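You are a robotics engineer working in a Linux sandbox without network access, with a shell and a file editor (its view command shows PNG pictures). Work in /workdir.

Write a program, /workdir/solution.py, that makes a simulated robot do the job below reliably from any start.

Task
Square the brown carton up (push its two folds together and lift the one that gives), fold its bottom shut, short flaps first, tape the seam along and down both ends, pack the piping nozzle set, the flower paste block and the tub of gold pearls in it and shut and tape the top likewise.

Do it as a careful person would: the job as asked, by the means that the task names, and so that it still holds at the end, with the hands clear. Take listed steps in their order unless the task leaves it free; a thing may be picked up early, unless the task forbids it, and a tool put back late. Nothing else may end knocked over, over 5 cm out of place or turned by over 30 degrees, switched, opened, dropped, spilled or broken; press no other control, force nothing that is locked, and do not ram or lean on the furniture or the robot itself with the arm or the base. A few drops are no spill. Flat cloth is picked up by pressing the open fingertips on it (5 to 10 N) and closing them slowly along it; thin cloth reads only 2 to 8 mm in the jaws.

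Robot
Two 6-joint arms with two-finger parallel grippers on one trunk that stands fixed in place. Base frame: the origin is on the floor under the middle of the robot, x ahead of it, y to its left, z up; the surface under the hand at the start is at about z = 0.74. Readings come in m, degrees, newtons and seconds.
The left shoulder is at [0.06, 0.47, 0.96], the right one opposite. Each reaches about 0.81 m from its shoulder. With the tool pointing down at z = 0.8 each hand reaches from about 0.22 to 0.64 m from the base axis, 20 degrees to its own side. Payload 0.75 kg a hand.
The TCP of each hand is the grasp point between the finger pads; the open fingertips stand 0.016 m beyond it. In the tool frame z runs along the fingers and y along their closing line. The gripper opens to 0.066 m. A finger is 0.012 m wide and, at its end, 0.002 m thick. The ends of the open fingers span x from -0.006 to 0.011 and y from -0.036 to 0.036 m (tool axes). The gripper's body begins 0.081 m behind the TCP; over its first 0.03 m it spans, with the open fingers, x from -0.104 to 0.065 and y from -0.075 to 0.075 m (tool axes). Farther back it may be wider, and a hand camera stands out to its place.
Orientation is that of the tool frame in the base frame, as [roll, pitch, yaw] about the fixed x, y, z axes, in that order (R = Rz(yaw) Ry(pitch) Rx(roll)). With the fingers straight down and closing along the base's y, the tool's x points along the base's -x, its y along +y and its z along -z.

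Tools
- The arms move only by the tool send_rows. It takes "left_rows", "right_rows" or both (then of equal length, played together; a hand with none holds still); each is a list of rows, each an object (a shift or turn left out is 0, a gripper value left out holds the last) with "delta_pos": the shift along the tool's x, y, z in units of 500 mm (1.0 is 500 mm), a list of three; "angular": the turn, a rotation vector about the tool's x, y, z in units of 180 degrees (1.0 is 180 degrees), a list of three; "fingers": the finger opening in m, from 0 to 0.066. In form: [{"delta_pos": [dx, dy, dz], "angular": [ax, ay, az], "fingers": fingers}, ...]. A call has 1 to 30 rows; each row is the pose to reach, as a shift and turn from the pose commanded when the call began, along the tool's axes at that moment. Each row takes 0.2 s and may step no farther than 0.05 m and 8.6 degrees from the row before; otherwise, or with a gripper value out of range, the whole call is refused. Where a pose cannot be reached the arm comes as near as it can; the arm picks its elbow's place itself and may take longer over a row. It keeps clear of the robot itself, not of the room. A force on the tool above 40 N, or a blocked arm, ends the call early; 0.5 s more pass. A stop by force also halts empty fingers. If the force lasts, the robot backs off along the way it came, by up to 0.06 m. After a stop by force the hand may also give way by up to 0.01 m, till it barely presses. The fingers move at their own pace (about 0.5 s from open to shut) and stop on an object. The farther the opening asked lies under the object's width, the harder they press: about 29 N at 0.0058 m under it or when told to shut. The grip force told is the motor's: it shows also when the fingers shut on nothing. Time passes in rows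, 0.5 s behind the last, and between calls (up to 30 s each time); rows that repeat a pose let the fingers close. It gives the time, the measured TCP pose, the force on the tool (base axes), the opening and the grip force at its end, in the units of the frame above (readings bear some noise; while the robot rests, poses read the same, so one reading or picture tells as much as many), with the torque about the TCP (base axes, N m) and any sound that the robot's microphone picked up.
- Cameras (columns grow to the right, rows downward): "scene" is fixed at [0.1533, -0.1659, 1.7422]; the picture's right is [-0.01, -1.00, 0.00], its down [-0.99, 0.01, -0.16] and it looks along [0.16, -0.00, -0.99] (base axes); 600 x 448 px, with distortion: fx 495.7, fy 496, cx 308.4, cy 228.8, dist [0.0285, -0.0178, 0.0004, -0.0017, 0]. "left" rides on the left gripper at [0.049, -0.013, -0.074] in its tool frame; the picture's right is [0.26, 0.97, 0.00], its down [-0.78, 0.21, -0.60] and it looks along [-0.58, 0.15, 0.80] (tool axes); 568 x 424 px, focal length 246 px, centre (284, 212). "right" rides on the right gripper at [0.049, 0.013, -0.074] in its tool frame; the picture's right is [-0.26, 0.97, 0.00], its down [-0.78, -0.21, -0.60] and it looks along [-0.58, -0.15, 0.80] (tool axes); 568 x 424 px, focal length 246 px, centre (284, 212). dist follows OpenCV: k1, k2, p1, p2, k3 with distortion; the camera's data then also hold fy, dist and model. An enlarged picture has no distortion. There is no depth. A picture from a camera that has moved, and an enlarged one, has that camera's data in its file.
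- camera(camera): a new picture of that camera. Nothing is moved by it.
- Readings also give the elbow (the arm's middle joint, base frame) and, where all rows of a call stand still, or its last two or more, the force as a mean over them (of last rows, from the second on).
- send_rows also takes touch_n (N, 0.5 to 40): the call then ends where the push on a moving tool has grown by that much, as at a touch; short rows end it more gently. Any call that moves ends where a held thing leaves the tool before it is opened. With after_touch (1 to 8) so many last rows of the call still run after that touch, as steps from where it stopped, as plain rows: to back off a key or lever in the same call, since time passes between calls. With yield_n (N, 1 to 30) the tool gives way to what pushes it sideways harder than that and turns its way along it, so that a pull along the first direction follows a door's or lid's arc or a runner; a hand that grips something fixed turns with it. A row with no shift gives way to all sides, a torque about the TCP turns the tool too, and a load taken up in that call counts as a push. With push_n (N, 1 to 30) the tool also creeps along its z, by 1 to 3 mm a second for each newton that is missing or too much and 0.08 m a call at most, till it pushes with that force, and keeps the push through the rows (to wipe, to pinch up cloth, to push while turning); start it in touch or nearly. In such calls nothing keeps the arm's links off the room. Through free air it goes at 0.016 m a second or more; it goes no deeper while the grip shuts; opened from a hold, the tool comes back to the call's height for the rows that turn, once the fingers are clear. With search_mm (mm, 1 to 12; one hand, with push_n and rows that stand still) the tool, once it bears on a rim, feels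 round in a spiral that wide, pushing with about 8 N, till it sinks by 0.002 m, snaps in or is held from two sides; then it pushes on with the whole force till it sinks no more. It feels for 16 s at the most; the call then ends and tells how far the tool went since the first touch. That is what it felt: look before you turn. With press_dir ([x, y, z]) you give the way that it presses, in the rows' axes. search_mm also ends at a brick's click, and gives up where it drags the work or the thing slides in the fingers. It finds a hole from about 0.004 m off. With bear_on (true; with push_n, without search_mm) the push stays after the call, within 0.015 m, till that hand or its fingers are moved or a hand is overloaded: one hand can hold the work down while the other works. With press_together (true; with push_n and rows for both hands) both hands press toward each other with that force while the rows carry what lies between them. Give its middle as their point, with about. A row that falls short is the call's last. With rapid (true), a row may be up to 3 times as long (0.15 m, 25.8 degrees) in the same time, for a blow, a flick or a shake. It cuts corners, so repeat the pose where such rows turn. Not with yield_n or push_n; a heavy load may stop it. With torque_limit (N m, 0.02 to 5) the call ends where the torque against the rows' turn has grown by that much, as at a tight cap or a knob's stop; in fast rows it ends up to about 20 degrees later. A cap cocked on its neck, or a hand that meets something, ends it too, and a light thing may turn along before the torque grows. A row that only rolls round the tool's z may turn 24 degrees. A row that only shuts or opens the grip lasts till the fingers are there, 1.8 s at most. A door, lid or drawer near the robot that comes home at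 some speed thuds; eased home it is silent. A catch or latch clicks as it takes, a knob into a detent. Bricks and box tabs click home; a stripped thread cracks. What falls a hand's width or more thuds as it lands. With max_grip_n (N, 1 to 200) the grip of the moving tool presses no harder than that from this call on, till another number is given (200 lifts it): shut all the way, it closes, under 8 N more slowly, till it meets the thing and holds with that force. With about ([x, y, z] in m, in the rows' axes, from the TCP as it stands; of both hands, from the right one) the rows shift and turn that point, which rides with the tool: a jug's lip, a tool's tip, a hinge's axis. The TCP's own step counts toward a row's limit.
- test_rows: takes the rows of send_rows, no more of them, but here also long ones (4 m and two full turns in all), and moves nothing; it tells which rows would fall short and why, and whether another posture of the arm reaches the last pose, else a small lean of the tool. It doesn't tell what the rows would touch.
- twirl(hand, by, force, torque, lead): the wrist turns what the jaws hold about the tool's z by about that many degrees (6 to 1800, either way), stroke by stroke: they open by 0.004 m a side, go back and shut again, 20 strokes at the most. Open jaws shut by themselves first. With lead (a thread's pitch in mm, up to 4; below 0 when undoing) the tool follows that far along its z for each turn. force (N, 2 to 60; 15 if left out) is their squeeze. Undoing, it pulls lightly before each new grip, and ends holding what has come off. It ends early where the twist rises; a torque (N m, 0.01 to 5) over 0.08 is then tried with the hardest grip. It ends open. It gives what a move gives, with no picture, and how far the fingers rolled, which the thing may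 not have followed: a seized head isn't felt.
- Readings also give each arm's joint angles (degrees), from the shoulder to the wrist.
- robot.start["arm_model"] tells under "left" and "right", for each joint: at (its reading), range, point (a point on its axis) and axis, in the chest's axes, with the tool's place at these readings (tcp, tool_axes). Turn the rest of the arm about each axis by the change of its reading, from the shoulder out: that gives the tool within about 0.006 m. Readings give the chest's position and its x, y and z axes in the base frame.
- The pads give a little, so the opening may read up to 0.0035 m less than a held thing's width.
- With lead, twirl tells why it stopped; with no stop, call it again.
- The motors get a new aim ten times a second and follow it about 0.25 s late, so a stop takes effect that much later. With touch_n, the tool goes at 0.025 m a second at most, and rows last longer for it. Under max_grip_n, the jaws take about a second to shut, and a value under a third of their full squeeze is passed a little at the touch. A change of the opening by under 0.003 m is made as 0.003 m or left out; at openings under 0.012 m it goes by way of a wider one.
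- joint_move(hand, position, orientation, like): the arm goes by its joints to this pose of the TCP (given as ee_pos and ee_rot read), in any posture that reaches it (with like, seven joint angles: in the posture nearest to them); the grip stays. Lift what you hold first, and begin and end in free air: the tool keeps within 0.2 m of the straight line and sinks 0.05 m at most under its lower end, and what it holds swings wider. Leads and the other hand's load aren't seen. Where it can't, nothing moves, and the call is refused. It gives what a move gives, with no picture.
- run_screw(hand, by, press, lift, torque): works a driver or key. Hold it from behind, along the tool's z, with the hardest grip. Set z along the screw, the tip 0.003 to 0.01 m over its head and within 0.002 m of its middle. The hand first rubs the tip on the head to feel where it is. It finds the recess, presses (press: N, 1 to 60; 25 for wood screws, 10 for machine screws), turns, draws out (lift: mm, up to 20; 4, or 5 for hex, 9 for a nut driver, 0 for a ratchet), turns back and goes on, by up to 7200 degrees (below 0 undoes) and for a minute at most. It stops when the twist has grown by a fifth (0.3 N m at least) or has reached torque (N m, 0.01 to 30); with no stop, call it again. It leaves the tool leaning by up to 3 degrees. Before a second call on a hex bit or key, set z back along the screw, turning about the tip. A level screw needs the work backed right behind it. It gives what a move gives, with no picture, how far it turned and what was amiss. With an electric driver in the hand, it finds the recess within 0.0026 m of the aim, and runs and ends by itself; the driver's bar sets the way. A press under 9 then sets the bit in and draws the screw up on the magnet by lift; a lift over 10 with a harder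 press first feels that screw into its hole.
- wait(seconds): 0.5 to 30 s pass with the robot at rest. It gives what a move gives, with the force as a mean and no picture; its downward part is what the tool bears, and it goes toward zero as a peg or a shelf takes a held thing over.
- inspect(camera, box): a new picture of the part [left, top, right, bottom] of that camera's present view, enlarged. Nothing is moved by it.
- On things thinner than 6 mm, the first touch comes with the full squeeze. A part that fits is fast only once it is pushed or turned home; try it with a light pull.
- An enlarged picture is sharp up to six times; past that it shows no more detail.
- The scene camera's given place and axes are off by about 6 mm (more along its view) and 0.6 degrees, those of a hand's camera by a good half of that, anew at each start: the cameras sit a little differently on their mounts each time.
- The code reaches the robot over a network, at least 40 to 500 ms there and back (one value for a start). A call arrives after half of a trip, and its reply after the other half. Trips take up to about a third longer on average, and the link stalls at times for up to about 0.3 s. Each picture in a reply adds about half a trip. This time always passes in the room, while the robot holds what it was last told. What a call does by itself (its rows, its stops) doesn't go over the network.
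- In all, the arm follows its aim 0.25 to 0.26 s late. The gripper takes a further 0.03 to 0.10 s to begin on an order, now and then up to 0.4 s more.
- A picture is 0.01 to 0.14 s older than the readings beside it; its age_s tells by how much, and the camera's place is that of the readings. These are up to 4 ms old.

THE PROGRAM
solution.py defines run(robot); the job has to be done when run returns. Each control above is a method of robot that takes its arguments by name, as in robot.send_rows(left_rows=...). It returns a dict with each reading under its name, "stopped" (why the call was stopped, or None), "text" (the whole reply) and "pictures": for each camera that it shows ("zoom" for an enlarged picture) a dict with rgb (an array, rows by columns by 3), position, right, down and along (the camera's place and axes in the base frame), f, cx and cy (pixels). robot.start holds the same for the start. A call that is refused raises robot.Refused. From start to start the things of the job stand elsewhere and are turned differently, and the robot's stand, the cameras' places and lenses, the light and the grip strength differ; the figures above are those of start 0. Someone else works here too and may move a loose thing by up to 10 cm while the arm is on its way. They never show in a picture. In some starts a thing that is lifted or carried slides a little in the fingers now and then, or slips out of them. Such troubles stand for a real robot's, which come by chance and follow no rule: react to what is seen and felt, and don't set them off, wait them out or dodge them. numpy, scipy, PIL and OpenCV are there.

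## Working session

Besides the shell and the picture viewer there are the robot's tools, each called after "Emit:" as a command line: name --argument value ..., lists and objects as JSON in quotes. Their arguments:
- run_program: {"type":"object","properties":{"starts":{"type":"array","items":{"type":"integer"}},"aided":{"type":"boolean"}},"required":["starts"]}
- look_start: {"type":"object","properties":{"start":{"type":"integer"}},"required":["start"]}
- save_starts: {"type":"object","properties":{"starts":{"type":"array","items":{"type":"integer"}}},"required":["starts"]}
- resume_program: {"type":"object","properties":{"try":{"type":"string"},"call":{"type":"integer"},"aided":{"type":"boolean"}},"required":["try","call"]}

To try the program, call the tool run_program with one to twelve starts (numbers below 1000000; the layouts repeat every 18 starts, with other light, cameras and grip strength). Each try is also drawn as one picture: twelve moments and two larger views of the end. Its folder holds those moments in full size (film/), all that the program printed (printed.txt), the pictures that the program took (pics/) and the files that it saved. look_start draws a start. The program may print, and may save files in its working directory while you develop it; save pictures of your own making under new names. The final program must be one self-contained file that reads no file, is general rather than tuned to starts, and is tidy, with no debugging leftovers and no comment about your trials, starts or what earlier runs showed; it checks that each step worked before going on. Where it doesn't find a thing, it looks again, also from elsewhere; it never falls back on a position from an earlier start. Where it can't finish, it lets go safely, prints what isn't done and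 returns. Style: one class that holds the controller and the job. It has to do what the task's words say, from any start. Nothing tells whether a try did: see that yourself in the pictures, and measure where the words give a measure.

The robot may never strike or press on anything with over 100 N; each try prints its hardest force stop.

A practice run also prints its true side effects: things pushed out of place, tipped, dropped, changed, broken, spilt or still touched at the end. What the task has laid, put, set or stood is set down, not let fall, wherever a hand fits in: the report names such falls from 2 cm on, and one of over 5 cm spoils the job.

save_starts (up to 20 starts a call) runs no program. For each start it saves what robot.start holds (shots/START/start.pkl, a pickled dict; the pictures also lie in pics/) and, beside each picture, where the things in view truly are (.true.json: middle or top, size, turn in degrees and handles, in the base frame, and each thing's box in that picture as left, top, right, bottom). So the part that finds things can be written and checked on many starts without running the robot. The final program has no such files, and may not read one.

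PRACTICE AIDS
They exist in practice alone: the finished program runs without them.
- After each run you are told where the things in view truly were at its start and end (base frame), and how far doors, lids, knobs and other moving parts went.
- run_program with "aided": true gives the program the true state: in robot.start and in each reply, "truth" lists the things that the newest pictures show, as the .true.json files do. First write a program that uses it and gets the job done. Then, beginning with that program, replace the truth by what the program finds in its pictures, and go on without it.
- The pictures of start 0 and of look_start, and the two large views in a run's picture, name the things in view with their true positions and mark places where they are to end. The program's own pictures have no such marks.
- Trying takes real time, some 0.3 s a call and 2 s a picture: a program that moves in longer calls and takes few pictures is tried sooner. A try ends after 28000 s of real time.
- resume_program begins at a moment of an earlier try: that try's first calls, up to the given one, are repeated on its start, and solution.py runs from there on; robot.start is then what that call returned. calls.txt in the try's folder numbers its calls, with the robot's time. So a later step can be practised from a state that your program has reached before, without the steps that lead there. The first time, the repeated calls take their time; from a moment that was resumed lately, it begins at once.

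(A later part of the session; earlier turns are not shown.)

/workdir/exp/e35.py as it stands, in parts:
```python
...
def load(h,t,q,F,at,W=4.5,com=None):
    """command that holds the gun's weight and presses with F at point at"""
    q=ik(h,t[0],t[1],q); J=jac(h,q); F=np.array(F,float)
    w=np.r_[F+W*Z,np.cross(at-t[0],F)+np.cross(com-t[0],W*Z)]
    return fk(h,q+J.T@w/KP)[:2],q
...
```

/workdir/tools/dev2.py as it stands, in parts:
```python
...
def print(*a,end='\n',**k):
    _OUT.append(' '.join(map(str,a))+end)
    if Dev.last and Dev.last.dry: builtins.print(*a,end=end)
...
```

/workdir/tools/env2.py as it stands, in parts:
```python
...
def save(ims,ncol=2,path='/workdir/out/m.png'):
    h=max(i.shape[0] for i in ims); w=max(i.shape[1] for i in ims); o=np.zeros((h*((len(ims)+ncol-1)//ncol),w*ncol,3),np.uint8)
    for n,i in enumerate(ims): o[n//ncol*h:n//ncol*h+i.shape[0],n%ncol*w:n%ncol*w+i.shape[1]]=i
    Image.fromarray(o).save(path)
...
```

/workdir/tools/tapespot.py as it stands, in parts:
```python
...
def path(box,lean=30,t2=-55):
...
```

```bash
cd /workdir; cmp solution.py out/final_B.py && echo same; ls runs/079_start225/film; for s in 223 224 233; do echo == $s; ls runs/079_start$s/pics | grep png | tail -22 | tr '\n' ' '; echo; done; sed -n '/def tape_seam/,/def seal/p' src/h_tape.py; grep -n "def check_tape" -A30 src/h_tape.py
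```

```text
same
00_0s.png
01_41s.png
02_77s.png
03_115s.png
04_167s.png
05_242s.png
06_390s.png
07_538s.png
08_663s.png
09_782s.png
10_964s.png
11_1095s.png
== 223
189_right.png 193_left.png 224_right.png 236_left.png 241_right.png 253_right.png 260_left.png 284_left.png 296_right.png 317_right.png 346_right.png 355_right.png 362_right.png 371_right.png 381_right.png 386_right.png 392_right.png 402_right.png 411_right.png 416_right.png 423_right.png 432_right.png 
== 224
823_right.png 826_scene.png 827_zoom.png 829_right.png 831_right.png 833_right.png 835_right.png 837_right.png 839_right.png 841_right.png 843_right.png 851_right.png 854_scene.png 855_zoom.png 857_right.png 859_right.png 861_right.png 863_right.png 865_right.png 867_right.png 869_right.png 871_right.png 
== 233
658_zoom.png 662_zoom.png 681_zoom.png 683_zoom.png 692_zoom.png 710_zoom.png 736_zoom.png 739_zoom.png 741_right.png 748_right.png 749_zoom.png 781_right.png 782_zoom.png 795_right.png 810_right.png 817_zoom.png 819_left.png 821_right.png 823_zoom.png 825_right.png 828_right.png 836_right.png 
    def tape_seam(self):
        pressing = self.opening("left") > OPEN / 2 and self.want["left"].force.any()
        if not (pressing and self.view_carton("right").near(self.spot("taping"), 0.04, 13)):
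            self.lift_off()
            if not self.box.near(self.spot("taping"), 0.03, 12):
                self.carry(self.spot("taping"))
                self.view_carton(*HANDS)
            self.press_shut()
            self.view_carton("right")
        self.put_gun(self.run_tape(self.take_gun()))
        self.lift_off()
        self.check_tape()

    def seal(self):
227:    def check_tape(self):
228-        """Looks at each end of the carton with a hand's camera."""
229-        box, bare = self.box, []
230-        for hand, aside, roll in (("left", 0.0, 25), ("right", -0.06, 230)):
231-            m = SIDE[hand]
232-            camera, target = box.at(0.245 * m, aside, 0.17), box.at(0.09 * m, 0, 0.045)
233-            R = axes(target - camera, axes(target - camera, -Z) @ heading(roll)) @ spin(Y, 17)
234-            self.go(**{hand: Goal(camera - R @ vec(0.049, 0, -0.074), R, OPEN)}, by_joints=True, rest=1)
235-            view = self.look(hand)
236-            seam = [box.at(m * along, 0, LONG_HINGE + CARD) for along in np.arange(0, 0.1, 0.012)]
237-            end = [box.at(m * (HALF_LENGTH + CARD), 0, up) for up in (0.043, 0.036, 0.029, 0.022)]
238-            self.note_tape(hand, tape_contrast(view, np.array(seam), box.v), tape_contrast(view, end[0] - np.outer(np.arange(8) * 0.008, Z), box.v))
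239-            bare.append(np.sum(tape_contrast(view, np.array(seam + end), box.v) < 0.08))
240-        self.view_carton(*HANDS)
241-        self.expect(max(bare) < 2, "the tape does not cover the seam and both ends")
242-
243-    def lift_off(self):
244-        """Takes the left hand off the shut flaps."""
245-        if self.want["left"].force.any():
246-            p, R = self.pose("left")
247-            self.go(left=[Goal(p + 0.03 * Z, R), Goal(p + 0.08 * Z + 0.04 * self.box.u, R)])
248-        self.view_carton(*HANDS)
249-
250-    def tape_seam(self):
251-        pressing = self.opening("left") > OPEN / 2 and self.want["left"].force.any()
252-        if not (pressing and self.view_carton("right").near(self.spot("taping"), 0.04, 13)):
253-            self.lift_off()
254-            if not self.box.near(self.spot("taping"), 0.03, 12):
255-                self.carry(self.spot("taping"))
256-                self.view_carton(*HANDS)
257-            self.press_shut()
```

View /workdir/runs/079_start223/film.png

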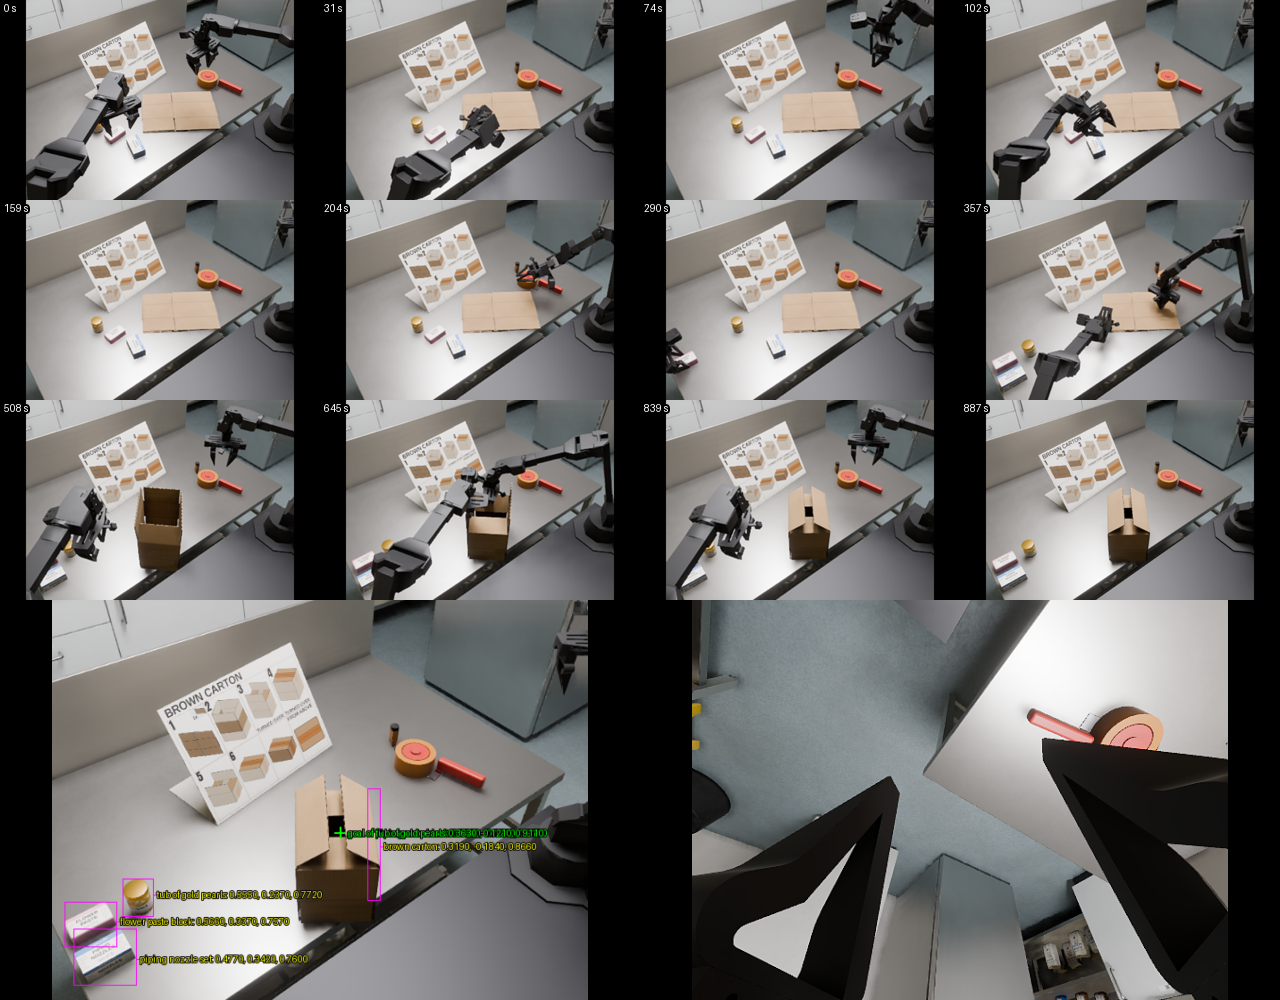

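View /workdir/runs/079_start224/film.png

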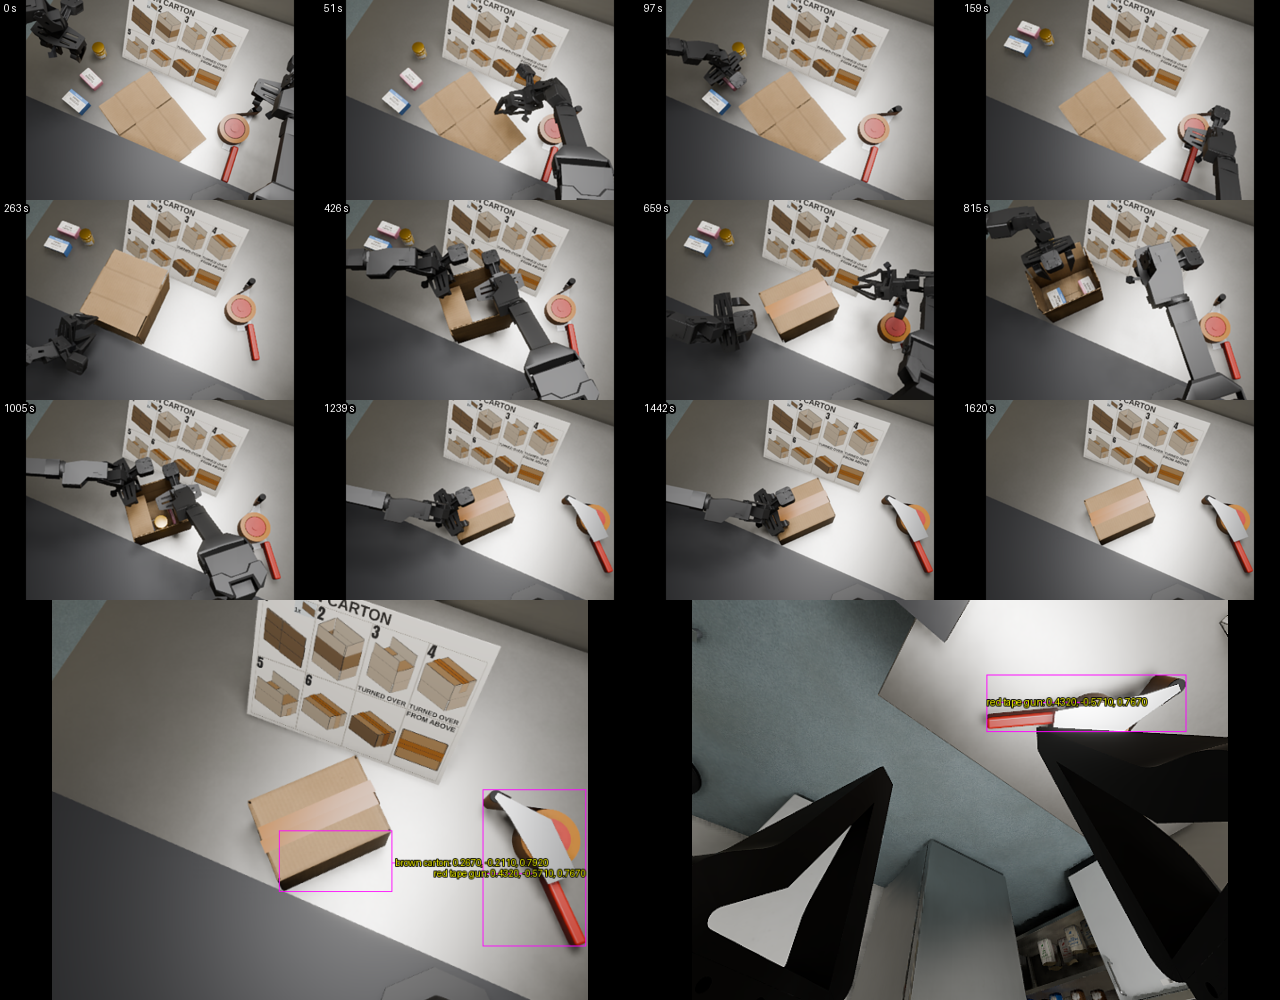

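```bash
cd /workdir; python3 - <<'E'
from PIL import Image, ImageDraw
import glob,os,json
import numpy as np
S=range(225,235)
W=Image.new('RGB',(5*400,2*300))
for i,s in enumerate(S):
    im=Image.open(f'runs/079_start{s}/film.png').convert('RGB').crop((52,600,588,1000)).resize((400,300),Image.LANCZOS)
    ImageDraw.Draw(im).text((5,5),str(s),fill=(255,255,0))
    W.paste(im,(i%5*400,i//5*300))
W.save('out/ends79.png')
# the program's own inspection pictures of both ends: left-camera pictures followed by a right one, after taping
for s in S:
    L=sorted(glob.glob(f'runs/079_start{s}/pics/*_left.png')); R=sorted(glob.glob(f'runs/079_start{s}/pics/*_right.png'))
    def info(f):
        d=json.load(open(f[:-4]+'.json')); return int(os.path.basename(f)[:3]),np.round(d['position'],2).tolist(),np.round(d['along'],1).tolist()
    print(s,[ (n,p) for n,p,a in map(info,L) if n>200 and -0.1<p[1]<0.12 and p[0]<0.22][-6:])
E
```

```text
225 [(340, [0.15, 0.01, 1.03]), (608, [0.16, -0.0, 0.96])]
226 [(343, [0.15, 0.01, 1.03]), (625, [0.15, -0.01, 0.96])]
227 [(345, [0.14, -0.0, 1.03]), (607, [0.14, -0.02, 0.96])]
228 [(345, [0.15, 0.0, 1.03]), (611, [0.15, 0.01, 0.96])]
229 [(332, [0.16, 0.0, 1.03]), (601, [0.16, -0.01, 0.96])]
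230 [(339, [0.16, 0.01, 1.03]), (608, [0.17, 0.01, 0.96])]
231 [(349, [0.15, 0.01, 1.03]), (619, [0.17, 0.01, 0.96])]
232 [(353, [0.15, 0.0, 1.03]), (623, [0.15, -0.01, 0.96])]
233 [(353, [0.15, 0.02, 1.04]), (456, [0.15, 0.01, 1.04]), (553, [0.15, 0.01, 1.03]), (819, [0.16, 0.01, 0.96])]
234 [(352, [0.16, 0.02, 1.03]), (619, [0.17, 0.01, 0.96])]
```

View /workdir/out/ends79.png

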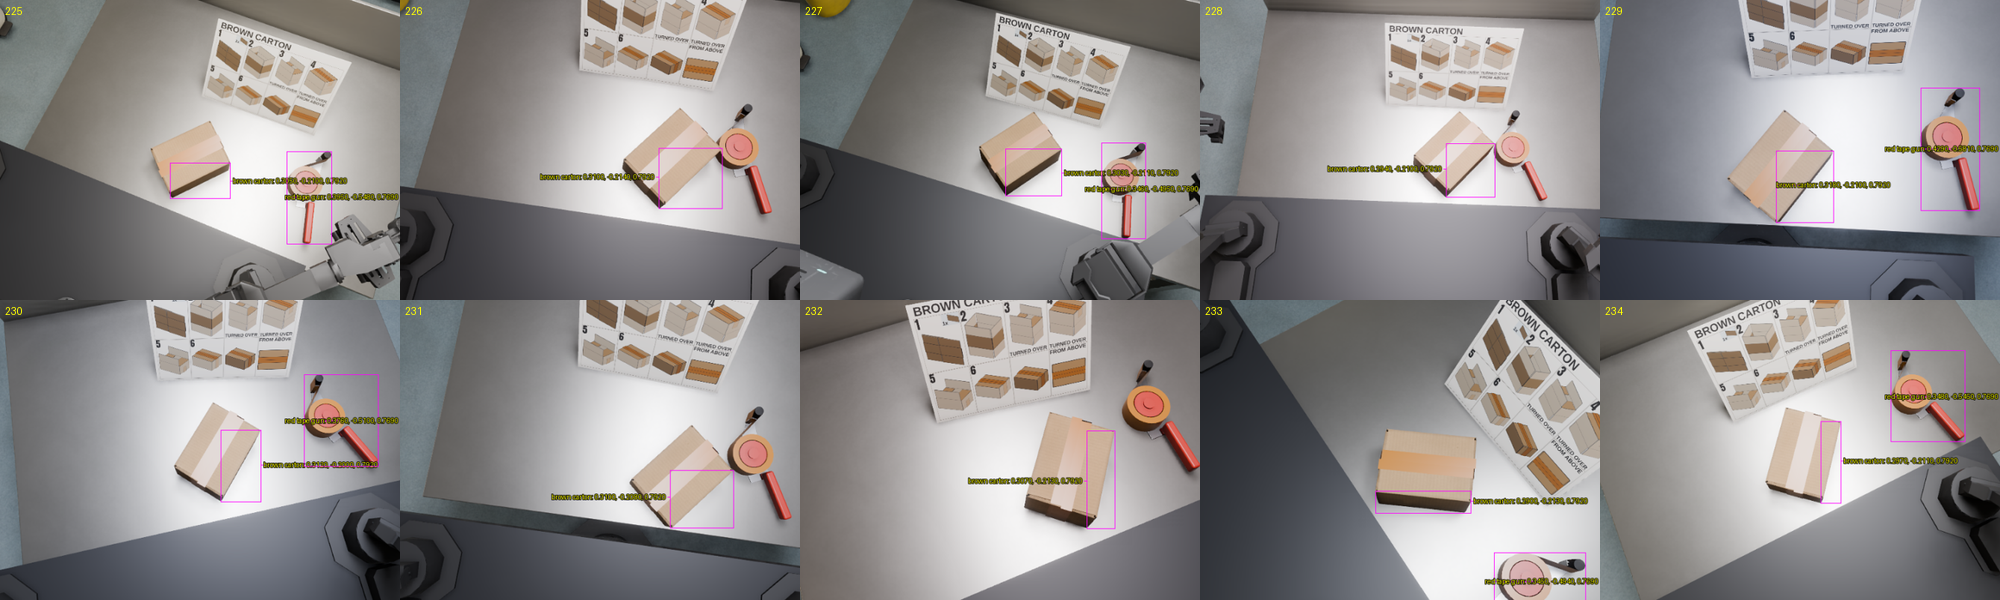

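```bash
cd /workdir; python3 - <<'E'
from PIL import Image, ImageDraw
import glob,os,json
import numpy as np
P={225:(340,608),226:(343,625),227:(345,607),228:(345,611),229:(332,601),230:(339,608),231:(349,619),232:(353,623),233:(553,819),234:(352,619)}
W=Image.new('RGB',(10*200,4*220))
for i,(s,ns) in enumerate(P.items()):
    for k,n in enumerate(ns):
        fl=f'runs/079_start{s}/pics/{n}_left.png'
        fr=min(f for f in glob.glob(f'runs/079_start{s}/pics/*_right.png') if int(os.path.basename(f)[:3])>n)
        for j,f in enumerate((fl,fr)):
            im=Image.open(f).convert('RGB').crop((140,10,430,330)).resize((200,220),Image.LANCZOS)
            ImageDraw.Draw(im).text((3,3),f"{s} {'bottom' if k==0 else 'top'} {'LR'[j]}",fill=(255,255,0))
            W.paste(im,(i*200,(2*k+j)*220))
W.save('out/tape79.png')
E
python3 tools/mont.py out/m.png 4 0.7 runs/079_start223/pics/{296,317,346,355,362,371,381,386}_right.png; sed -n 1,37p src/d_survey.py
```

```text
    # ------------------------------------------------------------ survey

    def sights(self, point, radius, hands):
        """Pictures of a place, for as long as more are asked for: the scene camera's, then those of these free hands."""
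        if self.overhead:
            yield self.look("scene", point, radius)
        for h in sorted(hands, key=lambda h: np.linalg.norm(point - shoulder(h))):
            before, standoff = self.want[h], np.interp(point[2], (TABLE, 0.8, 0.87), (0.21, 0.115, 0.075))
            self.go(**{h: overlooking(h, point, 1.18, standoff)}, by_joints=True, rest=1)
            view = self.look(h)
            self.go(**{h: before}, by_joints=True)
            yield view

    def find(self, fit, point, radius, hands):
        """Looks at the carton till fit(view), which gives its place and the share of its outline found, convinces."""
        found = []
        for view in self.sights(point, radius, hands):
            found.append(fit(view))
            self.note_view(view, found[-1])
            if found[-1][1] > 0.6:
                break
        place, share = max(found, key=lambda f: f[1])
        self.note_share(share)
        self.expect(share > 0.35, "the carton is not seen")
        return place

    def find_flat(self, near):
        return self.find(fit_flat, vec(*near[:2], TABLE), 0.38, HANDS)

    def find_tube(self, guess):
        return self.find(lambda view: fit_tube(view, guess), vec(*guess[:2], TABLE + 0.05) - 0.04 * heading(guess[2]), 0.3, HANDS)

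    def find_carton(self, guess, hands):
        """The standing carton, near where it is expected and with its flaps about as they are believed to be."""
        return self.find(lambda view: fit_carton(view, guess), guess.centre, 0.22, hands)
```

View /workdir/out/tape79.png

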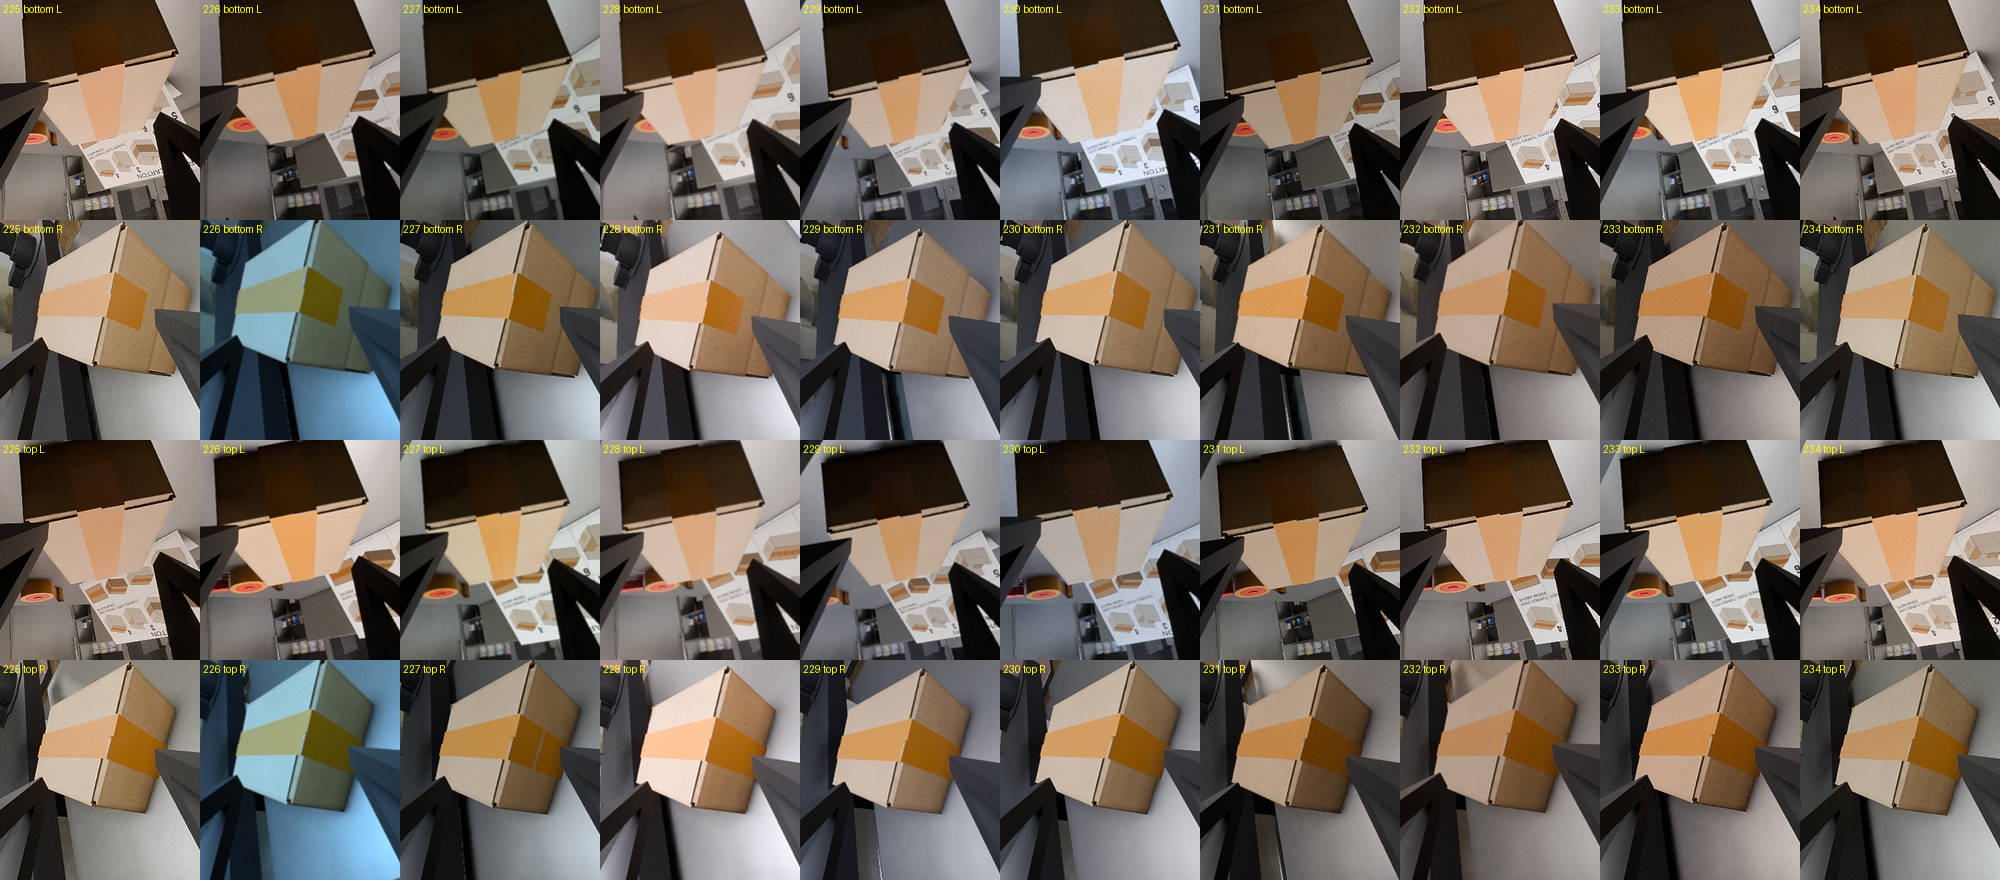

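View /workdir/out/m.png

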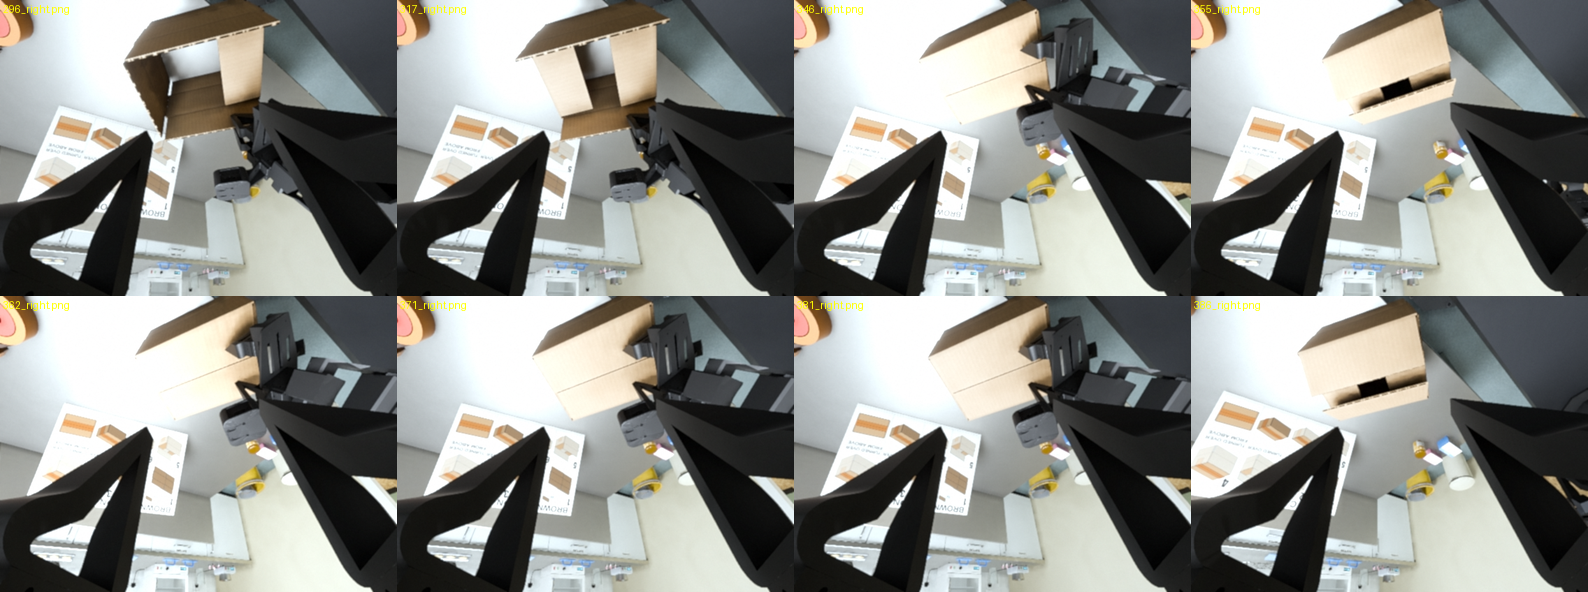

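```bash
cd /workdir; python3 - <<'E'
from PIL import Image, ImageDraw
import glob,os,json
import numpy as np
P={225:(340,608),226:(343,625),227:(345,607),228:(345,611),229:(332,601),230:(339,608),231:(349,619),232:(353,623),233:(553,819),234:(352,619)}
W=Image.new('RGB',(10*200,130+2*200))
for i,(s,(nb,nt)) in enumerate(P.items()):
    a=np.asarray(Image.open(f'runs/079_start{s}/pics/{nt}_left.png').convert('RGB').crop((140,0,430,188))).astype(float)
    g=110/np.median(a[30:80,60:200,0])
    im=Image.fromarray(np.clip(a*g,0,255).astype(np.uint8)).resize((200,130),Image.LANCZOS)
    ImageDraw.Draw(im).text((3,3),f"{s} top L",fill=(0,0,255)); W.paste(im,(i*200,0))
    # pictures of the open, filled carton: the last enlarged views before the top is shut
    Zs=[f for f in sorted(glob.glob(f'runs/079_start{s}/pics/*_zoom.png')) if nb<int(os.path.basename(f)[:3])<nt]
    for k,off in enumerate((172,160)):
        f=min(Zs,key=lambda f:abs(int(os.path.basename(f)[:3])-(nt-off+12*k+15)))
        im=Image.open(f).convert('RGB'); w,h=im.size
        im=im.crop((w//2-h*2//5,h//10,w//2+h*2//5,h*9//10)).resize((200,200),Image.LANCZOS)
        ImageDraw.Draw(im).text((3,3),f"{s} {os.path.basename(f)[:3]}",fill=(0,0,255)); W.paste(im,(i*200,130+200*k))
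W.save('out/pack79.png')
E
grep -nE "open\(|pickle|truth|import |note_|\.mark\(|\.show\(|\.trace\(|[Ss]tart [0-9]|TODO|debug|print\(" solution.py | cut -c1-170; grep -nE "^class |^def run" solution.py
```

```text
2:from collections import namedtuple
3:from itertools import cycle, product
5:import cv2
6:import numpy as np
7:from scipy.optimize import least_squares
8:from scipy.spatial.transform import Rotation
1181:                print(f"{step.__name__}: {setback}")
1435:            print(f"pack: the {name} has slipped into the carton")
1727:                self.carry_open(self.spot("folding"), HOLDS, (0,))
2077:    def carry_open(self, to, pinches, angles):
2140:                print(f"Giving up, as {setback}. Not done: {'; '.join(what for what, _ in steps[done:])}.")
243:class Carton(namedtuple("Carton", "centre u flaps shear", defaults=((0, 0, 0, 0), 90.0))):
760:class Sighting(namedtuple("Sighting", "place likeness kind")):
929:class Setback(Exception):
933:class CartonJob:
2151:def run(robot):
```

View /workdir/out/pack79.png

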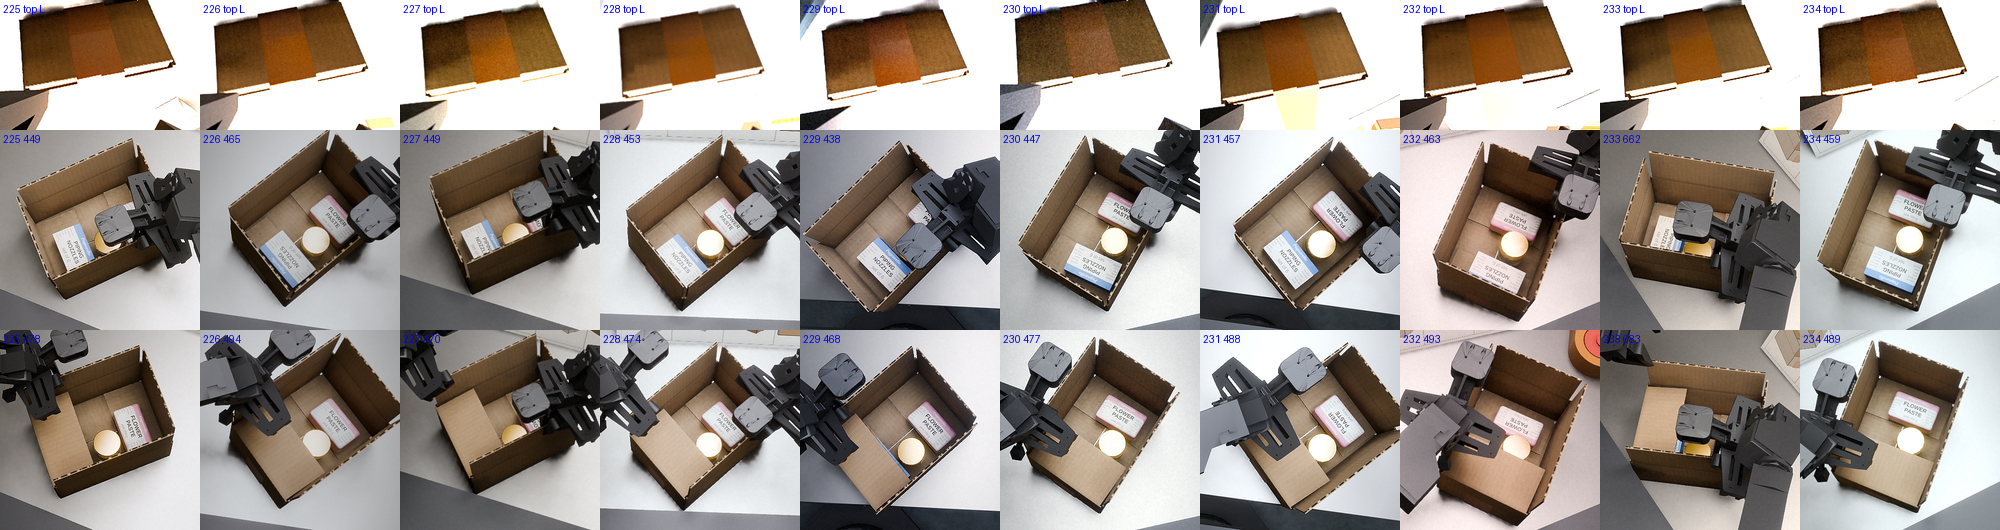

